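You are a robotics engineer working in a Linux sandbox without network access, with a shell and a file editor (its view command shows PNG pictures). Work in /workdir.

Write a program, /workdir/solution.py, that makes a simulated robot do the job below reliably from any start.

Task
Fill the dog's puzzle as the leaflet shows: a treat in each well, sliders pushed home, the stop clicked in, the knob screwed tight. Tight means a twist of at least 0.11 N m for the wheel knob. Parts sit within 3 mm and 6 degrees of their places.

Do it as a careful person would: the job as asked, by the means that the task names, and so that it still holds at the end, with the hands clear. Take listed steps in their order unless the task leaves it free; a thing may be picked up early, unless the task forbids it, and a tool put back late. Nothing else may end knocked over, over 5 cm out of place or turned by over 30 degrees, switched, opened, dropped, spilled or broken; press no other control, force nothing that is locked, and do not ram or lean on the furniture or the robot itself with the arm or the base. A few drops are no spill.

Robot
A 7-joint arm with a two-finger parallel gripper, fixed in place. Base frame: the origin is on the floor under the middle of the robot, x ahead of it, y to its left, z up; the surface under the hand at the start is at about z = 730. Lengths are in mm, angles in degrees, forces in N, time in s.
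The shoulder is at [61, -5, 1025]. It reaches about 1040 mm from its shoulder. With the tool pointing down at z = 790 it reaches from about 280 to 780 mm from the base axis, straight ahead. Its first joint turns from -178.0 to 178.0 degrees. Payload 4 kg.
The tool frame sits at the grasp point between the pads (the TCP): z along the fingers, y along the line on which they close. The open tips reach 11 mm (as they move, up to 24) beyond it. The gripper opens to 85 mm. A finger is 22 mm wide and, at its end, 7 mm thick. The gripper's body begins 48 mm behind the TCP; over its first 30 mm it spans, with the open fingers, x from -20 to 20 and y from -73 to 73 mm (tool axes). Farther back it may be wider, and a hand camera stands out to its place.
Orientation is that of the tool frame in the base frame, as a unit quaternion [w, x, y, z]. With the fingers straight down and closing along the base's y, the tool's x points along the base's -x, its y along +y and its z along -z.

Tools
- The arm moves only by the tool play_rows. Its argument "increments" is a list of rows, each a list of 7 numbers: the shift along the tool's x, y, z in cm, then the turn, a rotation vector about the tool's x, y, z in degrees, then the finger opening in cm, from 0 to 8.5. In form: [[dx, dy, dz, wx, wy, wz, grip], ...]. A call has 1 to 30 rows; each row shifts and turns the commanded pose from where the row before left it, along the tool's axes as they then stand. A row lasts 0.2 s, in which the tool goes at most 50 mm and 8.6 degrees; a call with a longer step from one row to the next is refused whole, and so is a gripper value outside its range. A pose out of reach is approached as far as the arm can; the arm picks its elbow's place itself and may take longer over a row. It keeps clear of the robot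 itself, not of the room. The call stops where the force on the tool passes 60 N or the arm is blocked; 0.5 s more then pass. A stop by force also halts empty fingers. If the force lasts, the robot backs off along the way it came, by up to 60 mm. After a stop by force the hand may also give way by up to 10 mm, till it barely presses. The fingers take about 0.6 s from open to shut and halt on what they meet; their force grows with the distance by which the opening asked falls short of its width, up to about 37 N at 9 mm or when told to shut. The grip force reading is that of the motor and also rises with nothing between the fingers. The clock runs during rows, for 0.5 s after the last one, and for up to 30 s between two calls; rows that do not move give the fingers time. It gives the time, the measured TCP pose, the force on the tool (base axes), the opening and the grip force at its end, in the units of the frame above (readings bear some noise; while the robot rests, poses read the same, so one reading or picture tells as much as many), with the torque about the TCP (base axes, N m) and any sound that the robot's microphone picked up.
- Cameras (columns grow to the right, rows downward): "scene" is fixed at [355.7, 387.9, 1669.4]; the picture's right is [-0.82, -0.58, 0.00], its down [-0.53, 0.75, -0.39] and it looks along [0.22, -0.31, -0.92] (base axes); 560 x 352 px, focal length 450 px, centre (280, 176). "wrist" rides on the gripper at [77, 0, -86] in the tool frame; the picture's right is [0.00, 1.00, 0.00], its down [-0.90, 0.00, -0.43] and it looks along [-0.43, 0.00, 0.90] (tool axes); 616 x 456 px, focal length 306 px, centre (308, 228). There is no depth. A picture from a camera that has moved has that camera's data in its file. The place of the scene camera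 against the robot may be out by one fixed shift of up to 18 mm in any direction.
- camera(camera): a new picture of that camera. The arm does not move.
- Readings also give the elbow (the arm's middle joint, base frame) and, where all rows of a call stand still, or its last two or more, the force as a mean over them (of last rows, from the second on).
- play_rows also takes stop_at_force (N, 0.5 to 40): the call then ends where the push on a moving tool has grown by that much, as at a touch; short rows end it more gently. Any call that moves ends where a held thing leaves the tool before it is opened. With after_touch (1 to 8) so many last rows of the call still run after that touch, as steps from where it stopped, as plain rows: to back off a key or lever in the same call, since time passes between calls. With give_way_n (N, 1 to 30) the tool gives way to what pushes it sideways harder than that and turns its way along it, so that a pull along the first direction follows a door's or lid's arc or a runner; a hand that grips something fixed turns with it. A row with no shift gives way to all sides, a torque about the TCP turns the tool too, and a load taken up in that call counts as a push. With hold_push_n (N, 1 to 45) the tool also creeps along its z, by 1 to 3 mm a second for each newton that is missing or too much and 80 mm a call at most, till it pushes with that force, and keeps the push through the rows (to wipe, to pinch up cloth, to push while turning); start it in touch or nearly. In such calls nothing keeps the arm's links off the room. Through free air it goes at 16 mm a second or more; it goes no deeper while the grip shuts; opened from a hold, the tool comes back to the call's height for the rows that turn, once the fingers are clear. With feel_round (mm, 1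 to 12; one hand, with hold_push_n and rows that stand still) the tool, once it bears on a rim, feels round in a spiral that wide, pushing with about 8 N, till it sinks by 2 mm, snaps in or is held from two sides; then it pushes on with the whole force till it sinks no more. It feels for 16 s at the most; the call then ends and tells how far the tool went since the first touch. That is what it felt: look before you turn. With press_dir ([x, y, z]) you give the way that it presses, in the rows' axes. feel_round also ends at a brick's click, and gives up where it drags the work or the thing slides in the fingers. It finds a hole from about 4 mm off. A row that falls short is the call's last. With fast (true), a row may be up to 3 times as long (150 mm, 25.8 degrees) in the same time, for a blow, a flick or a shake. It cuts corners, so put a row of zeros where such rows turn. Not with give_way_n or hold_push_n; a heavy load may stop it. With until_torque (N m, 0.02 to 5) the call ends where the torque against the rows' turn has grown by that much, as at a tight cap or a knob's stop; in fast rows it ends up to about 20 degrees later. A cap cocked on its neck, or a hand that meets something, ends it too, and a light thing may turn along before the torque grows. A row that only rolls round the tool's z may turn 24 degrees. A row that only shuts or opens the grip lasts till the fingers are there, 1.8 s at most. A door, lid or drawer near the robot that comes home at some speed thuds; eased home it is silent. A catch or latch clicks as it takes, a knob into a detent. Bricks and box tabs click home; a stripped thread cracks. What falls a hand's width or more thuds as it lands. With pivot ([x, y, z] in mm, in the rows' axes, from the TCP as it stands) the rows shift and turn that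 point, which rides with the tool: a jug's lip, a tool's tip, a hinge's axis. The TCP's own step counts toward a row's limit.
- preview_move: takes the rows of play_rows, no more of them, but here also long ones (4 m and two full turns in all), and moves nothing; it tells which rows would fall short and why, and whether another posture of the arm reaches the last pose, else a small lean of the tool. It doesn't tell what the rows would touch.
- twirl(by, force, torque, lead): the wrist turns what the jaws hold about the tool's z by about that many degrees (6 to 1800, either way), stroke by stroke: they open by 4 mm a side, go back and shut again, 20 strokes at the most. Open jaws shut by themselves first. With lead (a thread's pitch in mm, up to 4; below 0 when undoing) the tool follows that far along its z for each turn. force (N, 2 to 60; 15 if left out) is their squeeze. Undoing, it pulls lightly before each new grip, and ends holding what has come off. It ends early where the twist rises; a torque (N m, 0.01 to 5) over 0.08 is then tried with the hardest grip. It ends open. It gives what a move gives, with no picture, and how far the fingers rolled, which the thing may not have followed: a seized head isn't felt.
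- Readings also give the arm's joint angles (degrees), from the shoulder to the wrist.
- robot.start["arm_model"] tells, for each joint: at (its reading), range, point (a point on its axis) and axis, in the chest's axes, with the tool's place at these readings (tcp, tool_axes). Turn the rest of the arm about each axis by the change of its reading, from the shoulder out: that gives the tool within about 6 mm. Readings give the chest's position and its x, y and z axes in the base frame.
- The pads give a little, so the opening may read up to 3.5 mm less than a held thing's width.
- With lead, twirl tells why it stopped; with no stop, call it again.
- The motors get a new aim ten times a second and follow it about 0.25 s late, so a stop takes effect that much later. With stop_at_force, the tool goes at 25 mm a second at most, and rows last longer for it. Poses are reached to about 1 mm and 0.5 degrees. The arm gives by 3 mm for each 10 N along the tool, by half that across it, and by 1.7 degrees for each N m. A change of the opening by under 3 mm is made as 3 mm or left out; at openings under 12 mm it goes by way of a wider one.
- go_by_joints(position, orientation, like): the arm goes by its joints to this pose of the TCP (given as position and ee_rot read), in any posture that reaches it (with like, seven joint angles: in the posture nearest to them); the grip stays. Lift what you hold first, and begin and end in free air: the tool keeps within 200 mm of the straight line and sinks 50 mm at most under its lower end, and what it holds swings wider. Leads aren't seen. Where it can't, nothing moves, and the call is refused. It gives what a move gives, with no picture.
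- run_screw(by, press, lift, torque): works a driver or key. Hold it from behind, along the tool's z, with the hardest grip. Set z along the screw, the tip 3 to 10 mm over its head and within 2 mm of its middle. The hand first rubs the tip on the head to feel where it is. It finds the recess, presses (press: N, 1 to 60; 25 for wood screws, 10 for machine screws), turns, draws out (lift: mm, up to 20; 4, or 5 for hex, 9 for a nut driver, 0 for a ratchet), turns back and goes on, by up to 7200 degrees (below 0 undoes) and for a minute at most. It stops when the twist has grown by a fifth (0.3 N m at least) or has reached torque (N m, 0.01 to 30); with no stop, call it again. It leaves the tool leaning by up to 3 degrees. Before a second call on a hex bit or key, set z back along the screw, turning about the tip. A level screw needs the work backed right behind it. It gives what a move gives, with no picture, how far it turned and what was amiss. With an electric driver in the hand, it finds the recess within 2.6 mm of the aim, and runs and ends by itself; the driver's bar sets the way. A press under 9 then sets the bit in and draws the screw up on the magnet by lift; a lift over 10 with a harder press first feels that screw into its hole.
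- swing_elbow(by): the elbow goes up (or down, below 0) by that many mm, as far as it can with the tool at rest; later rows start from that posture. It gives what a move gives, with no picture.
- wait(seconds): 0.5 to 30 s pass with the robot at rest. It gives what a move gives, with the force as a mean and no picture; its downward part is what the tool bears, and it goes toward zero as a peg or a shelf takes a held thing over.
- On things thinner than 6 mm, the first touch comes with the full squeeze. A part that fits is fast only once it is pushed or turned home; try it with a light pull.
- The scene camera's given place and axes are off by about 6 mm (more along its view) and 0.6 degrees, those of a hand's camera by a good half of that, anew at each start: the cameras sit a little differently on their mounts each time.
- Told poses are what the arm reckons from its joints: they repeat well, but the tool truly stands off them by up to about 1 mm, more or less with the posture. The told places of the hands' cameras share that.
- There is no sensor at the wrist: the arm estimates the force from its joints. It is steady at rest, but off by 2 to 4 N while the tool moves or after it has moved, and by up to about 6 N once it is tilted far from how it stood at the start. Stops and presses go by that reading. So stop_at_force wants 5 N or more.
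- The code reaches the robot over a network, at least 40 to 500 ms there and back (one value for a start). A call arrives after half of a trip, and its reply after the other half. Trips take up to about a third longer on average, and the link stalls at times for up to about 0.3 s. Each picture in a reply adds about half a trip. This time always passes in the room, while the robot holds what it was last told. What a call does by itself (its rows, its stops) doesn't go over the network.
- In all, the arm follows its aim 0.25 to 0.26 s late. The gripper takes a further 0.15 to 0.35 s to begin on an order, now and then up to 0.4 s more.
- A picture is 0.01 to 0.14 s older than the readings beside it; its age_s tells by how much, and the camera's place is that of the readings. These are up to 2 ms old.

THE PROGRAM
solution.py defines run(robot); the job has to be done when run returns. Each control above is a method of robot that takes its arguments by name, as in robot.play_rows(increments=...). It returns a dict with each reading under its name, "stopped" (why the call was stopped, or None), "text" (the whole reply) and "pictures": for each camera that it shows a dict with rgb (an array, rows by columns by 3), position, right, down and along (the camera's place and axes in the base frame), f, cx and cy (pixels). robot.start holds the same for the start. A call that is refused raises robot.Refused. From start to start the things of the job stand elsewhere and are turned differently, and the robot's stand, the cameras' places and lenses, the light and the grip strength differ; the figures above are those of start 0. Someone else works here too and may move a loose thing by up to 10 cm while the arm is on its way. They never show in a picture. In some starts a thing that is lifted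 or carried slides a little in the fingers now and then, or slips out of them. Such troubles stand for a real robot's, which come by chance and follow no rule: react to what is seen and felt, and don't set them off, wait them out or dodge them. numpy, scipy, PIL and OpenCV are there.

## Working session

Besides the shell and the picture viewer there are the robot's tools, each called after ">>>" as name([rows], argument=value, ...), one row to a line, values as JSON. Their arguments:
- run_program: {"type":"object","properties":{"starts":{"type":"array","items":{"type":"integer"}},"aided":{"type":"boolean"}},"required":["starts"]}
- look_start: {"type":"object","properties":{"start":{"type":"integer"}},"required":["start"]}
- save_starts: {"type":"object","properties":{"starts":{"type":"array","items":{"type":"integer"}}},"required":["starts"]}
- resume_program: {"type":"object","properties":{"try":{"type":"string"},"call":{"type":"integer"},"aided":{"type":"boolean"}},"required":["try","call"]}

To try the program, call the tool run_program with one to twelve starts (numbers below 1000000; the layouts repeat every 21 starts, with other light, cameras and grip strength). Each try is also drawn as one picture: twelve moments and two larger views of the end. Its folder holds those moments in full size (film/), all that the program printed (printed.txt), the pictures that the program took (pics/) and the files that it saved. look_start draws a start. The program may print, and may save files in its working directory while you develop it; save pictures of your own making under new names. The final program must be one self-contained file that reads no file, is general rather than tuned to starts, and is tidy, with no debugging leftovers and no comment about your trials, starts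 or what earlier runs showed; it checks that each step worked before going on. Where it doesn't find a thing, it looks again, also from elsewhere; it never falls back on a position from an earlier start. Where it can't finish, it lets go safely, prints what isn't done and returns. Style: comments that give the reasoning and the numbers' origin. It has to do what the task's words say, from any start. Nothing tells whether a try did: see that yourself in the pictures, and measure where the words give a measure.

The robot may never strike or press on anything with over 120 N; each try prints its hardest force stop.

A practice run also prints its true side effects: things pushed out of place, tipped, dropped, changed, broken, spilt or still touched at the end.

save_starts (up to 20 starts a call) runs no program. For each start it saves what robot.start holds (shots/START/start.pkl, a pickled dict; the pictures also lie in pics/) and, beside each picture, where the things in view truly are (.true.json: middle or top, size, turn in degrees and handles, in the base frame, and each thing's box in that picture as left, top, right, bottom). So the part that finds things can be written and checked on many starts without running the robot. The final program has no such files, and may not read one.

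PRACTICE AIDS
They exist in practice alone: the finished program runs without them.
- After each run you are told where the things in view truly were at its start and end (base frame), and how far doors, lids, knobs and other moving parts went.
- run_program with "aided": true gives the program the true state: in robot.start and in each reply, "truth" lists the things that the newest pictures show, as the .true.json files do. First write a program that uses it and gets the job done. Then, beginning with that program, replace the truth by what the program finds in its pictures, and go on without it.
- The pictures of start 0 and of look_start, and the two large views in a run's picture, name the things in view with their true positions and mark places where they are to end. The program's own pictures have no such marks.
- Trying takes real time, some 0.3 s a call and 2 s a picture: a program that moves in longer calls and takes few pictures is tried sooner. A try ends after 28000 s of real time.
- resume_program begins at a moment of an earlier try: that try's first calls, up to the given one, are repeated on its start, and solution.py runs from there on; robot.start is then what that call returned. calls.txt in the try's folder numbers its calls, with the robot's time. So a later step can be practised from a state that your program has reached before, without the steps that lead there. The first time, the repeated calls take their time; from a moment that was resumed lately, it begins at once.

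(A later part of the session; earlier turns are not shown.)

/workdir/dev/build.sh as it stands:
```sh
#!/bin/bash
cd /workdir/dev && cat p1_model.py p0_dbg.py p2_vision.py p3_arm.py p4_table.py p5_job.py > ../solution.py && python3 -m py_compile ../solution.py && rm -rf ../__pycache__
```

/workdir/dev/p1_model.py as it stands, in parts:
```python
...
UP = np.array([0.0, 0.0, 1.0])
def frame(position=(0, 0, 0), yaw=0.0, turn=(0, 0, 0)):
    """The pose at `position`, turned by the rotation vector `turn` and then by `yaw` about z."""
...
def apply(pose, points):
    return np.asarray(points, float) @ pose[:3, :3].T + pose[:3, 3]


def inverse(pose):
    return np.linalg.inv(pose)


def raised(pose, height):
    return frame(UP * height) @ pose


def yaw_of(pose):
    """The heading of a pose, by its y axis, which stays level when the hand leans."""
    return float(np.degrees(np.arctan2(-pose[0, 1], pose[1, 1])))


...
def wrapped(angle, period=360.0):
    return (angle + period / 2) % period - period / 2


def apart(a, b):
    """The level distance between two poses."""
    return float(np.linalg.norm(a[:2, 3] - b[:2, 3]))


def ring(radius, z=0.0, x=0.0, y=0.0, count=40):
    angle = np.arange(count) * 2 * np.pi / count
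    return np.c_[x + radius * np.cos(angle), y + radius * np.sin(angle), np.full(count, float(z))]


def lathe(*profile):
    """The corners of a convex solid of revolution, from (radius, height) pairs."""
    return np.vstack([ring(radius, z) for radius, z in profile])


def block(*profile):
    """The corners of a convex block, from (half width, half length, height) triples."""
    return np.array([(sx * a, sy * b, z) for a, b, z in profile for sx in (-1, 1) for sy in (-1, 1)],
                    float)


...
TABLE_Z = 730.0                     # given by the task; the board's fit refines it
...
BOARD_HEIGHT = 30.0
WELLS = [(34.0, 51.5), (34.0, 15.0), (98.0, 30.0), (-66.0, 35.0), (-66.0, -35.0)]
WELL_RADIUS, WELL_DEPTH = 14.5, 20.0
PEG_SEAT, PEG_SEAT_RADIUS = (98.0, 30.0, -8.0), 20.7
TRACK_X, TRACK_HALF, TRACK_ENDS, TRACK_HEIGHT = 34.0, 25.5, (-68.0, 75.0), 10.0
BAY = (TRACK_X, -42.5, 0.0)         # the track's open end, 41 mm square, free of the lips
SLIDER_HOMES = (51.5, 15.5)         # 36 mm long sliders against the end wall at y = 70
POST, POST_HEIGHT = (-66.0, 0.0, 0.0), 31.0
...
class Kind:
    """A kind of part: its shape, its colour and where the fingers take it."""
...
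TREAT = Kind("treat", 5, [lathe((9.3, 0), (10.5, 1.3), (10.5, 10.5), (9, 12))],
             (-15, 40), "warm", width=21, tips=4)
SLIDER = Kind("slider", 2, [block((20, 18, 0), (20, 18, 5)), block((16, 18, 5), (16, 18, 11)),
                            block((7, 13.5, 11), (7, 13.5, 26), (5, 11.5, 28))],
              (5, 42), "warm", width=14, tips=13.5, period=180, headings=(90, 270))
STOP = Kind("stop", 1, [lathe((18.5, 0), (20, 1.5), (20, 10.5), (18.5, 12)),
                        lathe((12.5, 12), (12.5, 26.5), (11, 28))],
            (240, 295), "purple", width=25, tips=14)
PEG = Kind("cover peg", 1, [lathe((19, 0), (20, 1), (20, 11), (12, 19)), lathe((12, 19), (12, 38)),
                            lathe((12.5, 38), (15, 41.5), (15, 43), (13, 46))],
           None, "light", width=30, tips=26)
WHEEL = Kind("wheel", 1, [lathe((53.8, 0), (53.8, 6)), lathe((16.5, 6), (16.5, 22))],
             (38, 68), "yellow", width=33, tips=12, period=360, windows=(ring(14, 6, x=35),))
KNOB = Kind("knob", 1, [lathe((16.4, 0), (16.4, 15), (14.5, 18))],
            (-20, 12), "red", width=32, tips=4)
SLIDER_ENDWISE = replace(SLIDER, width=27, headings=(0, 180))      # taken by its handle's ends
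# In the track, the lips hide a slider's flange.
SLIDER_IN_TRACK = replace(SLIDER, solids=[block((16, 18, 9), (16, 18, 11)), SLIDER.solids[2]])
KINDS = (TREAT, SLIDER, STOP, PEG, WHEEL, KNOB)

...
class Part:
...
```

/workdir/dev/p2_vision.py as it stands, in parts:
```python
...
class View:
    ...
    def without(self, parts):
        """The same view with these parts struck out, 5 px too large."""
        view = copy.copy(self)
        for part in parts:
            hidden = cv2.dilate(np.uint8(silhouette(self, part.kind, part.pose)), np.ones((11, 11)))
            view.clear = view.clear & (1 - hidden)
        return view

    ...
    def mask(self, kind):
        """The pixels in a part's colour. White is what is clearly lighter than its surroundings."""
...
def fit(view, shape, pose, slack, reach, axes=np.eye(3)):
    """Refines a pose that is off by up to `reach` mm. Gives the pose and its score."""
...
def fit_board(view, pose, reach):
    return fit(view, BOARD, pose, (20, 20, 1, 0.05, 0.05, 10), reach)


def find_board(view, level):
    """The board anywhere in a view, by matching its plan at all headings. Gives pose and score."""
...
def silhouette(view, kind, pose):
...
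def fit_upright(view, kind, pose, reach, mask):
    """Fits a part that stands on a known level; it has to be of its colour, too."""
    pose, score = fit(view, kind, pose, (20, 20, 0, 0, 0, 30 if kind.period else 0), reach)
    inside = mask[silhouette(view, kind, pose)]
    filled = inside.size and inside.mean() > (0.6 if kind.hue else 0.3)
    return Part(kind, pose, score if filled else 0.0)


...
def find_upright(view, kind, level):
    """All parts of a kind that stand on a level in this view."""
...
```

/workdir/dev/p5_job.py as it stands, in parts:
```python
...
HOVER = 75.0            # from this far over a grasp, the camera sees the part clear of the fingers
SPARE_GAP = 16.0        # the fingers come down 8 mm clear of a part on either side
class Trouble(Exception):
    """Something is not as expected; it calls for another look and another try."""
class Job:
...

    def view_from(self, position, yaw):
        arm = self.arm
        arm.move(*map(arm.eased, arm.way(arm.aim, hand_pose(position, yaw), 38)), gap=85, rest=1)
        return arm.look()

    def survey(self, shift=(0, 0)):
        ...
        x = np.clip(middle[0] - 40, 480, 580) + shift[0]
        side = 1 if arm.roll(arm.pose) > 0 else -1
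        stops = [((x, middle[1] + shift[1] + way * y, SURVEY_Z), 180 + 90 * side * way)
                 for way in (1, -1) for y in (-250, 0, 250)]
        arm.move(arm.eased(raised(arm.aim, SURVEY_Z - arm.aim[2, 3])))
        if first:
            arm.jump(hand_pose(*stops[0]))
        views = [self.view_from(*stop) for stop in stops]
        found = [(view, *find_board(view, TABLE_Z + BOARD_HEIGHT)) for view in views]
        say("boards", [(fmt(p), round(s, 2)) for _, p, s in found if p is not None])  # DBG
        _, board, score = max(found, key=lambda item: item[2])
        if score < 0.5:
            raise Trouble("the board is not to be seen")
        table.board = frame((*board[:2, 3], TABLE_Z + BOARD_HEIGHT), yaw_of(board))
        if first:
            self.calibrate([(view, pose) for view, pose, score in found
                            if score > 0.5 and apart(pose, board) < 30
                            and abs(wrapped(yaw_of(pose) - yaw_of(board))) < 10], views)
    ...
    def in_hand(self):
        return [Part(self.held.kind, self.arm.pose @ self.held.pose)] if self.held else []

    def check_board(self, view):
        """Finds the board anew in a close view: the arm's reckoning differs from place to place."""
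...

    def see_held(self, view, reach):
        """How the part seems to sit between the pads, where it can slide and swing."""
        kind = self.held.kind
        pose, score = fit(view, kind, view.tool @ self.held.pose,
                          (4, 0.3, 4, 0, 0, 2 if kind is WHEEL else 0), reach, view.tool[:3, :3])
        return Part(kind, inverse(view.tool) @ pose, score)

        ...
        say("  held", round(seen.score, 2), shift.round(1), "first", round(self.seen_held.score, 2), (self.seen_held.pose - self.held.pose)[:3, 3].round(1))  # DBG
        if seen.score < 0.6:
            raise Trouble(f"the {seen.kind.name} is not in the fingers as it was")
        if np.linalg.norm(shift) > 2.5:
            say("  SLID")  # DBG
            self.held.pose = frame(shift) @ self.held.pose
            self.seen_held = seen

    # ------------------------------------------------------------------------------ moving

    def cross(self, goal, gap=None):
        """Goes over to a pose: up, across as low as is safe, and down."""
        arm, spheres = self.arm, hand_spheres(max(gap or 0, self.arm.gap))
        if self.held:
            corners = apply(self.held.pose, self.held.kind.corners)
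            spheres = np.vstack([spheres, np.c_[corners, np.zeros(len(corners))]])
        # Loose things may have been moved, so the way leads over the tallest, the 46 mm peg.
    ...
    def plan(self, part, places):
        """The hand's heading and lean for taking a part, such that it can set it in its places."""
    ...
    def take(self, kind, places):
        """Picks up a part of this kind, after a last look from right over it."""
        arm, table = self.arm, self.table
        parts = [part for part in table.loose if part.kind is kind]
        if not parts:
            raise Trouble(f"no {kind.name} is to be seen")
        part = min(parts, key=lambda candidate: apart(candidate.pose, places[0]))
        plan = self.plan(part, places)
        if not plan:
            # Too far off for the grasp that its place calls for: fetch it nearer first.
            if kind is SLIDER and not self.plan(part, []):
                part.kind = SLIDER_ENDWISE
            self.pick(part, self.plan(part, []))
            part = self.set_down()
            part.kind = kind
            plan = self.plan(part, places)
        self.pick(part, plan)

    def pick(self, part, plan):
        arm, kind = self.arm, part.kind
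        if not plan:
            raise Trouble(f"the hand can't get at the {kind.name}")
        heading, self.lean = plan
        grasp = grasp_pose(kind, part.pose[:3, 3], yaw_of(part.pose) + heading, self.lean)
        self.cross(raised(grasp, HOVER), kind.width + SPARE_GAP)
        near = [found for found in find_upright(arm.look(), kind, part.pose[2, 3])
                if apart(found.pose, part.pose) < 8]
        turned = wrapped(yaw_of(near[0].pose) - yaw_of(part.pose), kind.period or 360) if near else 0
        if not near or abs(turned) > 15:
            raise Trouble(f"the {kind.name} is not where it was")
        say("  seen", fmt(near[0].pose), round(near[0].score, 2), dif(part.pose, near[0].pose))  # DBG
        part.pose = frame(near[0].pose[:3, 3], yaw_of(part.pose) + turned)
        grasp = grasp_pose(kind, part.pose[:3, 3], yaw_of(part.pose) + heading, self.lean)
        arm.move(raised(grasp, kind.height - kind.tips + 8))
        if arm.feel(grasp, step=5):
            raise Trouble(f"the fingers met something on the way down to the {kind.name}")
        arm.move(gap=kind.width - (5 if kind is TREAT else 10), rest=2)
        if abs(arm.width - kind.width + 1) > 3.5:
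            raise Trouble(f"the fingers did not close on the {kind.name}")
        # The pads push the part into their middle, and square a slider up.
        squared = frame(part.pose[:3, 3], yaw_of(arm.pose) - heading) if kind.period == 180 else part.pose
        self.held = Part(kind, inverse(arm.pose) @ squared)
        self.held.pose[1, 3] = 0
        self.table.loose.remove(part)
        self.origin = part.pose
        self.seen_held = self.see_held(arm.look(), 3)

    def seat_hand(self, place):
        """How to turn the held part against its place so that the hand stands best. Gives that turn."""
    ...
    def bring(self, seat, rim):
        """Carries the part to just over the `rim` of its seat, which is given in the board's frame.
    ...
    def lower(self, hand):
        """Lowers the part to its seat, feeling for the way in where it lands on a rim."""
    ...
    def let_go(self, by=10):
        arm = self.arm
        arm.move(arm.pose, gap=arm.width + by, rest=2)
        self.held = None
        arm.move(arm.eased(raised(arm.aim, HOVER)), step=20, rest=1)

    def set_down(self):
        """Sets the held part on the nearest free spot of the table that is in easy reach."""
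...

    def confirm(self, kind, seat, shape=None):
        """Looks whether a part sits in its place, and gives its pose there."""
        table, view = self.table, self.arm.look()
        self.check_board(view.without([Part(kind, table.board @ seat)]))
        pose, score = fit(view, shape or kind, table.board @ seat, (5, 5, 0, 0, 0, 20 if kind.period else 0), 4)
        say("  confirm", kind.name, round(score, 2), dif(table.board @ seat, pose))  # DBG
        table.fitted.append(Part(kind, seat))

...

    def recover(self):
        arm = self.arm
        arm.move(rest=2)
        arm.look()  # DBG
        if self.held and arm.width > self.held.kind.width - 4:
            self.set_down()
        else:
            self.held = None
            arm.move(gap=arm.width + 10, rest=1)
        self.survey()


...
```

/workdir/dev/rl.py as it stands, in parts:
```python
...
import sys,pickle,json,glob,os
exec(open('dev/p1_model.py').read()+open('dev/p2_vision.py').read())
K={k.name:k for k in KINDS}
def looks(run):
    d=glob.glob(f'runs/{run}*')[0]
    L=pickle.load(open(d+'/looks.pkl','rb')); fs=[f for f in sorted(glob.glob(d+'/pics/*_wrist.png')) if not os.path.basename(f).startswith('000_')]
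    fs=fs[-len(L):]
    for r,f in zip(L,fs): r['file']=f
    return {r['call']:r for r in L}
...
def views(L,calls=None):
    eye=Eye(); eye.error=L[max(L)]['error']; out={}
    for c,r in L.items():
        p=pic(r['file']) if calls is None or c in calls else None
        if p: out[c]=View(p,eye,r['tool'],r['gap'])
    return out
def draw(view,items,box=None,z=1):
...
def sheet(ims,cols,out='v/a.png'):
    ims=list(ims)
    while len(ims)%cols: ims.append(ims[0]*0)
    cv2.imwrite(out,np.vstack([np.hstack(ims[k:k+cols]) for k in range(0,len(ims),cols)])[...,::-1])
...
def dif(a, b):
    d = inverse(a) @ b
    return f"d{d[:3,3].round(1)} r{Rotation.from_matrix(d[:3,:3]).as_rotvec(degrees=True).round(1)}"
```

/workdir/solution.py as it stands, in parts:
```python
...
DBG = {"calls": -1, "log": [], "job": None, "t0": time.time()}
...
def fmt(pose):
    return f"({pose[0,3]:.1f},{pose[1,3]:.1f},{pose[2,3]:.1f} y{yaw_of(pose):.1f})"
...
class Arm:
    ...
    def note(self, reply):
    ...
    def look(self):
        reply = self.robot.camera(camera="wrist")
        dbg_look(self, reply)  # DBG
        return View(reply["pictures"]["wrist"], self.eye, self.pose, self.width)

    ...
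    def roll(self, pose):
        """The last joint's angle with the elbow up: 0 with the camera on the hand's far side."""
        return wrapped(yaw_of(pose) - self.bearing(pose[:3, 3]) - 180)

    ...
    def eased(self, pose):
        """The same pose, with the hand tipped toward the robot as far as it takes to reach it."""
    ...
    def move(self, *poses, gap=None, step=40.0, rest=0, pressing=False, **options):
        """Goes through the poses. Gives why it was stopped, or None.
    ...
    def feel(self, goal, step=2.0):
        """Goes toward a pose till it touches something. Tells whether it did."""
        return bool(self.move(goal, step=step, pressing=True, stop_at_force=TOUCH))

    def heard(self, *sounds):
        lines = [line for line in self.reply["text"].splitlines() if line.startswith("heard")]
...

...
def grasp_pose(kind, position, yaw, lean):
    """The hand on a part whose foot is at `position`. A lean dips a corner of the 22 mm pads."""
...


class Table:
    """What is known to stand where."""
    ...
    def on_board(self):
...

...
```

View /workdir/runs/008_start36/film.png

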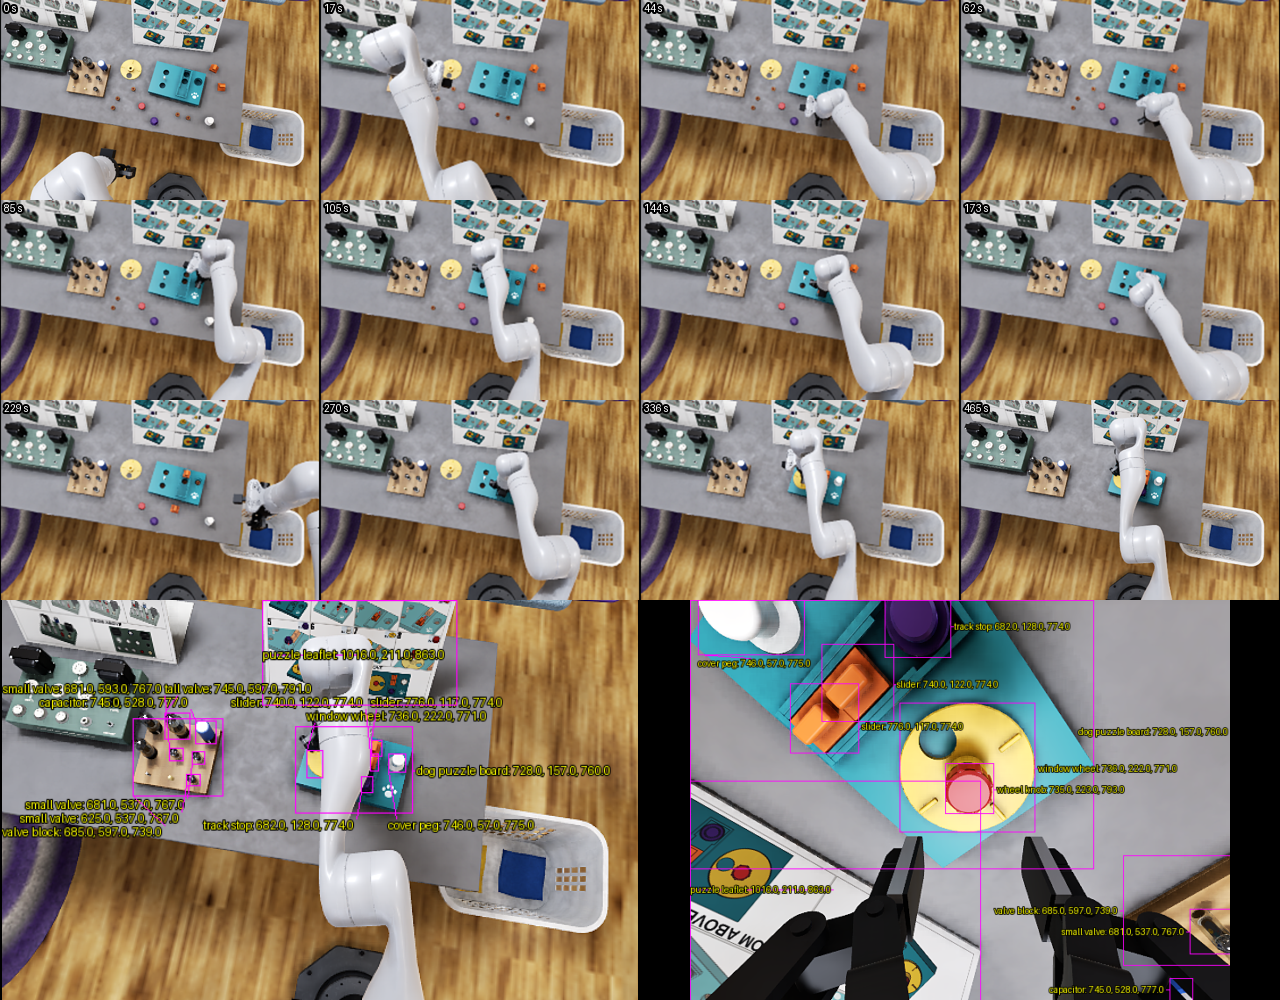

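```bash
cd /workdir && python3 - <<'E'
s=open('dev/p1_model.py').read()
s=s.replace('WELL_DEPTH = 14.5, 20.0','WELL_DEPTH = 14.5, 22.0').replace('solids=[block((16, 18, 9), (16, 18, 11)),','solids=[block((16, 18, 0), (16, 18, 11)),')
s=s.replace('''KINDS = (TREAT''','''PEG_IN_SEAT = replace(PEG, solids=[lathe((20, 8), (20, 11), (12, 19)), *PEG.solids[1:]])
KINDS = (TREAT''')
open('dev/p1_model.py','w').write(s)

s=open('dev/p5_job.py').read()
# survey: board with parts on it
s=s.replace('''        found = [(view, *find_board(view, TABLE_Z + BOARD_HEIGHT)) for view in views]
''','''        found = [(view, *self.seek_board(view)) for view in views]
''')
s=s.replace('''    def view_from(self''','''    def seek_board(self, view):
        """The board anywhere in a view, judged by the edges that the fitted parts leave bare."""
        pose, score = find_board(view, TABLE_Z + BOARD_HEIGHT)
        if pose is None or not self.table.fitted:
            return pose, score
        hiding = [Part(part.kind, pose @ part.pose) for part in self.table.fitted] + self.in_hand()
        return fit_board(view.without(hiding), pose, 4)

    def view_from(self''')
a=s.index('    def see_held'); b=s.index('    # ------------------------------------------------------------------------------ moving')
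s=s[:a]+'''    def see_held(self, view):
        """How far the part seems to sit off its place between the pads, and how well it is seen.

        Its distance from the camera is told only by its size, too roughly; so this is the shift
        across the line of sight.
        """
        kind = self.held.kind
        pose, score = fit(view, kind, view.tool @ self.held.pose,
                          (4, 0.3, 4, 0, 0, 10 if kind is WHEEL else 0), 5, view.tool[:3, :3])
        sight = apply(self.held.pose, UP * kind.height / 2) - (inverse(view.tool) @ view.camera)[:3, 3]
        across = np.cross((0, 1, 0), sight) / np.linalg.norm(sight)
        say("  raw", (inverse(view.tool) @ pose - self.held.pose)[:3, 3].round(1), dif(self.held.pose, inverse(view.tool) @ pose).split("r")[1])  # DBG
        return (inverse(view.tool) @ pose - self.held.pose)[:3, 3] @ across, score

    def check_held(self, view):
        shift, score = self.see_held(view)
        say("  held", round(score, 2), round(shift - self.first_shift, 1), "first", round(self.first_shift, 1))  # DBG
        if score < 0.55 or abs(shift - self.first_shift) > 2:
            raise Trouble(f"the {self.held.kind.name} has slid in the fingers")

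'''+s[b:]
s=s.replace('self.seen_held = self.see_held(arm.look(), 3)','self.first_shift, _ = self.see_held(arm.look())')
a=s.index('    def confirm'); b=s.index('    def recover')
s=s[:a]+'''    def seated(self, shape, seat, reach=4):
        """Looks at a part that was just let go. Gives its pose in the frame of its seat."""
        table, view = self.table, self.arm.look()
        self.check_board(view.without([Part(shape, table.board @ seat)]))
        place = table.board @ seat
        if shape is WHEEL:
            found = find_upright(view, WHEEL, place[2, 3]) or [Part(WHEEL, place)]
        else:
            view = view.without([part for part in table.on_board() if part.kind is SLIDER])
            found = [fit_upright(view, shape, place, reach, view.mask(shape))]
        say("  confirm", shape.name, round(found[0].score, 2), dif(place, found[0].pose))  # DBG
        if found[0].score < 0.4:
            raise Trouble(f"the {shape.name} is not in its place")
        return inverse(place) @ found[0].pose

    def confirm(self, kind, seat, shape=None):
        if apart(self.seated(shape or kind, seat), frame()) > 3:
            raise Trouble(f"the {kind.name} is off its place")
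        self.table.fitted.append(Part(kind, seat))

    def holds_treat(self, view, well):
        """Whether a fifth of a well's mouth shows a treat's colour; a treat is half as large."""
        mouth = Kind("well", 1, [ring(WELL_RADIUS - 1)], None, "", 0, 0)
        inside = view.mask(TREAT)[silhouette(view, mouth, self.table.board @ frame((*well, 0)))]
        say("  well", well, inside.size, inside.mean().round(2) if inside.size else None)  # DBG
        return inside.size > 100 and inside.mean() > 0.2

    # ------------------------------------------------------------------------------ the steps

    def fill_well(self, well):
        """The fingers don't fit into a well, so they let go 2 mm over its rim, or over the track's."""
        rim = TRACK_HEIGHT if well[0] == TRACK_X else 0
        seat = frame((*well, rim + 2 - TREAT.tips))
        self.take(TREAT, [self.table.board @ seat])
        self.arm.feel(self.bring(seat, TREAT.tips), step=3)
        self.let_go(8)
        view = self.arm.look()
        self.check_board(view)
        if not self.holds_treat(view, well):
            raise Trouble("the treat is not in its well")
        self.table.fitted.append(Part(TREAT, frame((*well, -WELL_DEPTH))))

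    def fit_slider(self, home):
        arm, table = self.arm, self.table
        seat, end = frame(BAY), frame((TRACK_X, home, 0))
        self.take(SLIDER, [table.board @ seat, table.board @ end])
        self.lower(self.bring(seat, TRACK_HEIGHT))
        # It is kept on the floor so that it runs under the lips, and sent 6 mm past its home: the
        # arm gives that much before the push would shift the board.
        travel = home + 6 - apply(inverse(table.board), self.in_hand()[0].pose[:3, 3])[1]
        arm.feel(frame(table.board[:3, 1] * travel - UP) @ arm.pose, step=4)
        say("  slid", dif(table.board @ end, self.in_hand()[0].pose))  # DBG
        self.let_go()
        self.confirm(SLIDER, end, SLIDER_IN_TRACK)

    def fit_stop(self):
        """Presses ever harder till the stop is heard to snap in; 4 mm more make about 7 N more."""
        arm, seat = self.arm, frame(BAY)
        self.take(STOP, [self.table.board @ seat])
        hand = self.bring(seat, TRACK_HEIGHT)
        clicked = False
        for depth in range(0, 45, 4):
            stopped = arm.move(raised(hand, -depth), step=2.5, rest=2, pressing=True)
            clicked = arm.heard("snap", "click")
            say("  pressed", depth, arm.force, dif(hand, arm.pose))  # DBG
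            if clicked or stopped or arm.force[2] > 47:
                break
        arm.move(arm.pose, step=5, rest=1)
        if not clicked:
            raise Trouble("the stop did not click in")
        self.let_go()
        self.confirm(STOP, seat)

    def fit_peg(self):
        seat = frame(PEG_SEAT)
        self.take(PEG, [self.table.board @ seat])
        self.lower(self.bring(seat, -PEG_SEAT[2]))
        self.let_go()
        self.confirm(PEG, seat, PEG_IN_SEAT)

    def fit_wheel(self):
        """Sets the wheel on the post, then turns it till its window faces the track."""
        table, seat = self.table, frame(POST)
        self.take(WHEEL, [table.board @ seat])
        self.lower(self.bring(seat, POST_HEIGHT))
        for _ in range(4):
            self.turn_wheel()
            self.let_go()
            error = self.seated(WHEEL, seat)
            if apart(error, frame()) > 3:
                raise Trouble("the wheel is not on its post")
            if abs(yaw_of(error)) < 2.5:
                table.fitted.append(Part(WHEEL, seat))
                return
            wheel = Part(WHEEL, table.board @ seat @ error)
            table.loose.append(wheel)
            self.pick(wheel, self.plan(wheel, [table.board @ seat]))
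        raise Trouble("the wheel's window does not face the track")

    def turn_wheel(self):
        """Turns the held wheel on its post. Its hub may have rolled between the pads meanwhile."""
        arm, place = self.arm, self.table.board @ frame(POST)
        wheel, score = fit(arm.look(), WHEEL, self.in_hand()[0].pose, (3, 3, 1, 0, 0, 10), 7)
        say("  turn", round(score, 2), dif(self.in_hand()[0].pose, wheel), dif(place, wheel))  # DBG
        if score > 0.6:
            self.held.pose = inverse(arm.pose) @ wheel
        goal = place @ self.seat_hand(place) @ inverse(self.held.pose)
        angle = arm.roll(goal) - arm.roll(arm.pose)
        pivot = frame(self.in_hand()[0].pose[:3, 3])
        if abs(angle) > 1:
            arm.move(*[raised(pivot @ frame(yaw=turn) @ inverse(pivot) @ arm.pose, 1)
                       for turn in np.linspace(0, angle, int(abs(angle) / 5) + 2)], rest=1)

    def fit_knob(self):
        arm, seat = self.arm, frame((*POST[:2], WHEEL.height + 1))
        self.take(KNOB, [self.table.board @ seat])
        hand = self.bring(seat, POST_HEIGHT - WHEEL.height)
        arm.feel(raised(hand, -4))
        say("  lowered", dif(hand, arm.pose))  # DBG
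        self.held = None
        for _ in range(5):
            arm.note(self.robot.twirl(by=1800, force=20, torque=0.17, lead=1.25))
            say("  twirled", dif(hand, arm.pose))  # DBG
            if arm.reply["stopped"]:
                break
        tight = "torque asked for" in (arm.reply["stopped"] or "") and arm.pose[2, 3] < hand[2, 3] + 4.5
        arm.gap = arm.width
        self.let_go(0)
        self.confirm(KNOB, seat)
        if not tight:
            raise Trouble("the knob is not tight")
        for torque in (0.24, 0.32, 0.45):  # DBG
            arm.move(raised(arm.pose, -HOVER)); arm.note(self.robot.twirl(by=20, force=20, torque=torque, lead=1.25)); self.let_go(0); say("PROBE", torque); self.check_board(arm.look())  # DBG

'''+s[b:]
s=s.replace('''            self.set_down()
        else:
            self.held = None
            arm.move(gap=arm.width + 10, rest=1)
''','''            self.set_down()
        else:
            self.held = None
            arm.move(gap=arm.width + 10, rest=1)
            arm.move(arm.eased(raised(arm.aim, 60)), rest=1); arm.look()  # DBG
''')
open('dev/p5_job.py','w').write(s)
E
dev/build.sh; python3 - <<'E'
exec(open('solution.py').read())
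def dbg_write(l): print(l)
exec(open('dev/rl.py').read().replace("exec(open('dev/p1_model.py').read()+open('dev/p2_vision.py').read())",""))
# dry check of the new confirmations on recorded pictures
import re
for run in ('008_start26','008_start24','008_start35','008_start36'):
    L=looks(run); log=open(f'runs/{run}/log.txt').read()
    C=[(int(a),b) for a,b in re.findall(r'\[(\d+)\]   confirm (\w+)',log)]; V=views(L,[c for c,_ in C]); out=[]; wells=list(WELLS); homes=list(SLIDER_HOMES)
    for c,n in C:
        j=Job.__new__(Job); j.table=Table(); j.held=None; j.table.board=L[c]['board']; j.table.fitted=[Part(K[k],p) for k,p in L[c]['fitted']]
        class A: look=lambda self: V[c]
        j.arm=A()
        def say(*a):
            if 'board' not in a[0]: out.append(' '.join(str(x) for x in a[1:]).split(' r[')[0])
        try:
            if n=='treat': j.holds_treat(V[c],wells.pop(0))
            elif n=='slider': j.seated(SLIDER_IN_TRACK,frame((34,homes.pop(0),0)))
            else: j.seated(*{'stop':(STOP,frame(BAY)),'cover':(PEG_IN_SEAT,frame(PEG_SEAT)),'wheel':(WHEEL,frame(POST)),'knob':(KNOB,frame((-66,0,23)))}[n])
        except Trouble as t: out.append('TROUBLE')
    print(run,'; '.join(out))
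E
```

```text
008_start26 (34.0, 51.5) 1188 0.53; (34.0, 15.0) 1166 0.52; (98.0, 30.0) 1263 0.57; (-66.0, 35.0) 1268 0.54; (-66.0, -35.0) 1277 0.54; slider 0.79 d[-0.1 -4.2  0. ]; slider 0.98 d[-0.2  1.  -0. ]; stop 0.7 d[-0.2  0.8 -0. ]; cover peg 1.0 d[-0.9  0.6  0. ]; wheel 1.0 d[-0.1  0.6 -0. ]; knob 0.92 d[-0.9 -0.1 -0. ]
008_start24 (34.0, 51.5) 1165 0.52; (34.0, 15.0) 1150 0.47; (98.0, 30.0) 1272 0.56; (-66.0, 35.0) 1248 0.54; (-66.0, -35.0) 1259 0.53; slider 1.0 d[0.  0.5 0. ]; slider 1.0 d[-0.2  0.6  0. ]; stop 0.89 d[ 0.5  0.8 -0. ]; cover peg 1.0 d[-0.  -1.1  0. ]; wheel 1.0 d[ 0.3  0.4 -0. ]; knob 1.0 d[ 0.3 -0.3 -0. ]
008_start35 (34.0, 51.5) 1284 0.42; (34.0, 15.0) 1262 0.53; (98.0, 30.0) 1399 0.57; (-66.0, 35.0) 1349 0.55; (-66.0, -35.0) 1324 0.52; slider 0.88 d[-0.3 -3.2  0. ]; slider 1.0 d[-0.2 -0.8  0. ]; stop 0.65 d[-0.2 -0.9  0. ]; cover peg 0.83 d[-1.8  0.3  0. ]; wheel 1.0 d[ 0.2  0.1 -0. ]; knob 0.99 d[-0.2  0.7 -0. ]
008_start36 (34.0, 51.5) 1272 0.5; (34.0, 15.0) 1306 0.53; (98.0, 30.0) 1445 0.61; (-66.0, 35.0) 1343 0.57; (-66.0, -35.0) 1366 0.53; slider 0.92 d[-0.  -2.2  0. ]; slider 1.0 d[-0.2 -0.8  0. ]; stop 0.68 d[-0.1 -0.9  0. ]; cover peg 0.98 d[-1.3 -1.1  0. ]; wheel 1.0 d[ 0.3  0.2 -0. ]; knob 1.0 d[-0.4  0.5  0. ]
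```

```bash
cd /workdir && python3 - <<'E'
exec(open('dev/rl.py').read())
ims=[]
for run,c in (('008_start26',114),('008_start24',113),('008_start35',125),('008_start36',113)):
    L=looks(run); r=L[c]; v=views(L,[c])[c]
    print(run,[apply(inverse(r['board']),x['centre']).round(1) for x in r['truth'] if x['name']=='slider'])
    ims.append(draw(v,[(SLIDER_IN_TRACK,r['board']@frame((34,51.5,0)))],(308,205,110,150),3))
sheet(ims,4)
E
```

```text
008_start26 [array([33.7, 46.5, 13.8]), array([-67.3, 193.9, -16.1])]
008_start24 [array([-162.8,  132.6,  -15.1]), array([33.4, 52.9, 14.4])]
008_start35 [array([33.2, 50.3, 14.1]), array([290.4,  62.8, -16.6])]
008_start36 [array([33.7, 52.5, 14.9]), array([160.7, 131.1, -15.3])]
```

View /workdir/v/a.png

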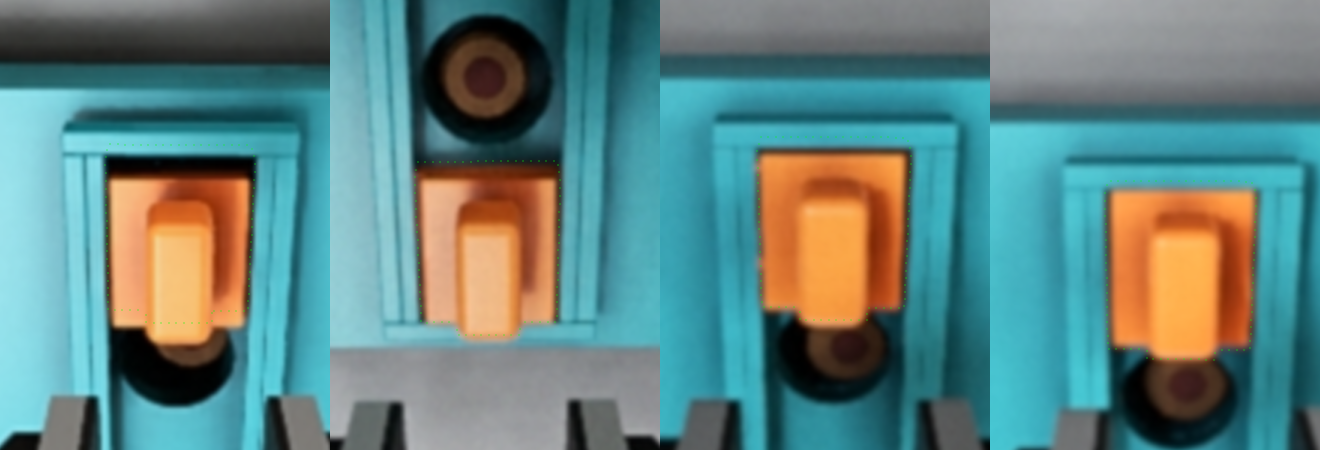

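```bash
cd /workdir && python3 - <<'E'
s=open('dev/p1_model.py').read()
a=s.index('# In the track, the lips'); b=s.index('PEG_IN_SEAT')
s=s[:a]+'''# In the track, the lips hide a slider's flange, and what it is pushed against hides its front.
SLIDER_IN_TRACK = replace(SLIDER, solids=[
    np.vstack([block((16, 18, 9.5), (16, 18, 11)), [(-16, -18, 0), (16, -18, 0)]]), SLIDER.solids[2]])
'''+s[b:]
open('dev/p1_model.py','w').write(s)

s=open('dev/p5_job.py').read()
a=s.index('    def pick(self'); b=s.index('        grasp = grasp_pose(kind, part.pose[:3, 3], yaw_of(part.pose) + heading, self.lean)\n        arm.move(raised(grasp, kind.height')
s=s[:a]+'''    def hover(self, part, plan):
        if not plan:
            raise Trouble(f"the hand can't get at the {part.kind.name}")
        grasp = grasp_pose(part.kind, part.pose[:3, 3], yaw_of(part.pose) + plan[0], plan[1])
        self.cross(raised(grasp, HOVER), part.kind.width + SPARE_GAP)

    def pick(self, part, plan):
        """Grips a loose part after a last look from right over it: it may have been moved."""
        kind = part.kind
        self.hover(part, plan)
        near = [found for found in find_upright(self.arm.look(), kind, part.pose[2, 3])
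                if apart(found.pose, part.pose) < 8]
        turned = wrapped(yaw_of(near[0].pose) - yaw_of(part.pose), kind.period or 360) if near else 0
        if not near or (kind.period and abs(turned) > 15):
            raise Trouble(f"the {kind.name} is not where it was")
        say("  seen", fmt(near[0].pose), round(near[0].score, 2), dif(part.pose, near[0].pose))  # DBG
        part.pose = frame(near[0].pose[:3, 3], yaw_of(part.pose) + (turned if kind.period else 0))
        self.grip(part, plan)
        self.table.loose.remove(part)
        self.origin = part.pose
        self.first_shift, _ = self.see_held(self.arm.look())

    def regrip(self, kind, pose, place):
        """Grips a part on the board again, to bring it from `pose` to `place`."""
        part = Part(kind, self.table.board @ pose)
        plan = self.plan(part, [self.table.board @ place])
        self.hover(part, plan)
        self.grip(part, plan)

    def grip(self, part, plan):
        arm, kind = self.arm, part.kind
        heading, self.lean = plan
'''+s[b:]
s=s.replace('''        self.table.loose.remove(part)
        self.origin = part.pose
        self.first_shift, _ = self.see_held(arm.look())
''','')
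s=s.replace('"""Picks up a part of this kind, after a last look from right over it."""','"""Picks up a part of this kind, in a way that suits its places."""')
s=s.replace('''Gives its pose in the frame of its seat."""''','''Gives its pose in the board's frame."""''').replace('return inverse(place) @ found[0].pose','return inverse(table.board) @ found[0].pose')
s=s.replace('if apart(self.seated(shape or kind, seat), frame()) > 3:','if apart(self.seated(shape or kind, seat), seat) > 3:')
a=s.index('        # It is kept on the floor'); b=s.index('    def fit_stop')
s=s[:a]+'''        for _ in range(3):
            start, along = arm.pose, table.board[:3, 1]
            travel = home - apply(inverse(table.board), self.in_hand()[0].pose[:3, 3])[1]
            arm.feel(frame(along * (travel - 2)) @ start, step=4)
            # The last push aims 4 mm past the home, which the arm's give turns into about 6 N.
            if apart(arm.pose, start) > travel - 8:
                arm.move(frame(along * (travel + 4)) @ start, step=2, rest=1, pressing=True)
            reached = apply(inverse(table.board), self.in_hand()[0].pose[:3, 3])[1]
            say("  slid", round(reached - home, 1), arm.force)  # DBG
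            self.let_go()
            pose = self.seated(SLIDER_IN_TRACK, frame((TRACK_X, min(reached, home), 0)))
            if apart(pose, end) < 1.8:
                table.fitted.append(Part(SLIDER, end))
                return
            self.regrip(SLIDER, frame((TRACK_X, pose[1, 3], 0)), end)
        self.let_go()
        raise Trouble("the slider does not go home")

'''+s[b:]
a=s.index('            error = self.seated(WHEEL'); b=s.index('        raise Trouble("the wheel\'s window')
s=s[:a]+'''            pose = self.seated(WHEEL, seat)
            if apart(pose, seat) > 3:
                raise Trouble("the wheel is not on its post")
            if abs(yaw_of(pose)) < 2.5:
                table.fitted.append(Part(WHEEL, seat))
                return
            self.regrip(WHEEL, pose, seat)
        self.let_go()
'''+s[b:]
open('dev/p5_job.py','w').write(s)
E
dev/build.sh; python3 - <<'E'
exec(open('solution.py').read())
exec(open('dev/rl.py').read().replace("exec(open('dev/p1_model.py').read()+open('dev/p2_vision.py').read())",""))
import re
for run in ('007','008_start26','008_start24','008_start35','008_start36'):
    L=looks(run); log=open(glob.glob(f'runs/{run}*')[0]+'/log.txt').read()
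    C=[int(a) for a in re.findall(r'\[(\d+)\]   confirm slider',log)]; V=views(L,C)
    for c,h in zip(C,SLIDER_HOMES):
        j=Job.__new__(Job); j.table=Table(); j.held=None; j.table.board=L[c]['board']; j.table.fitted=[Part(K[k],p) for k,p in L[c]['fitted']]
        class A: look=lambda self: V[c]
        j.arm=A()
        def say(*a): pass
        p=j.seated(SLIDER_IN_TRACK,frame((34,h,0)))
        print(run,p[:2,3].round(1),[apply(inverse(j.table.board),x['centre'])[:2].round(1) for x in L[c].get('truth') or [] if x['name']=='slider' and x['centre'][2]>770])
E
```

```text
007 [34.1 52.2] []
007 [34.3 16.9] []
008_start26 [33.9 50.2] [array([33.7, 46.5])]
008_start26 [33.8 16.5] [array([33.5, 51.7]), array([32.9, 15.7])]
008_start24 [34. 52.] [array([33.5, 52.7])]
008_start24 [33.8 16.1] [array([33.7, 17. ]), array([33.6, 53. ])]
008_start35 [33.7 51.1] [array([33., 50.])]
008_start35 [33.8 14.7] [array([33., 51.]), array([33.2, 15. ])]
008_start36 [33.9 51.5] [array([33.3, 51.8])]
008_start36 [33.7 14.6] [array([33.4, 52. ]), array([33.5, 15.8])]
```

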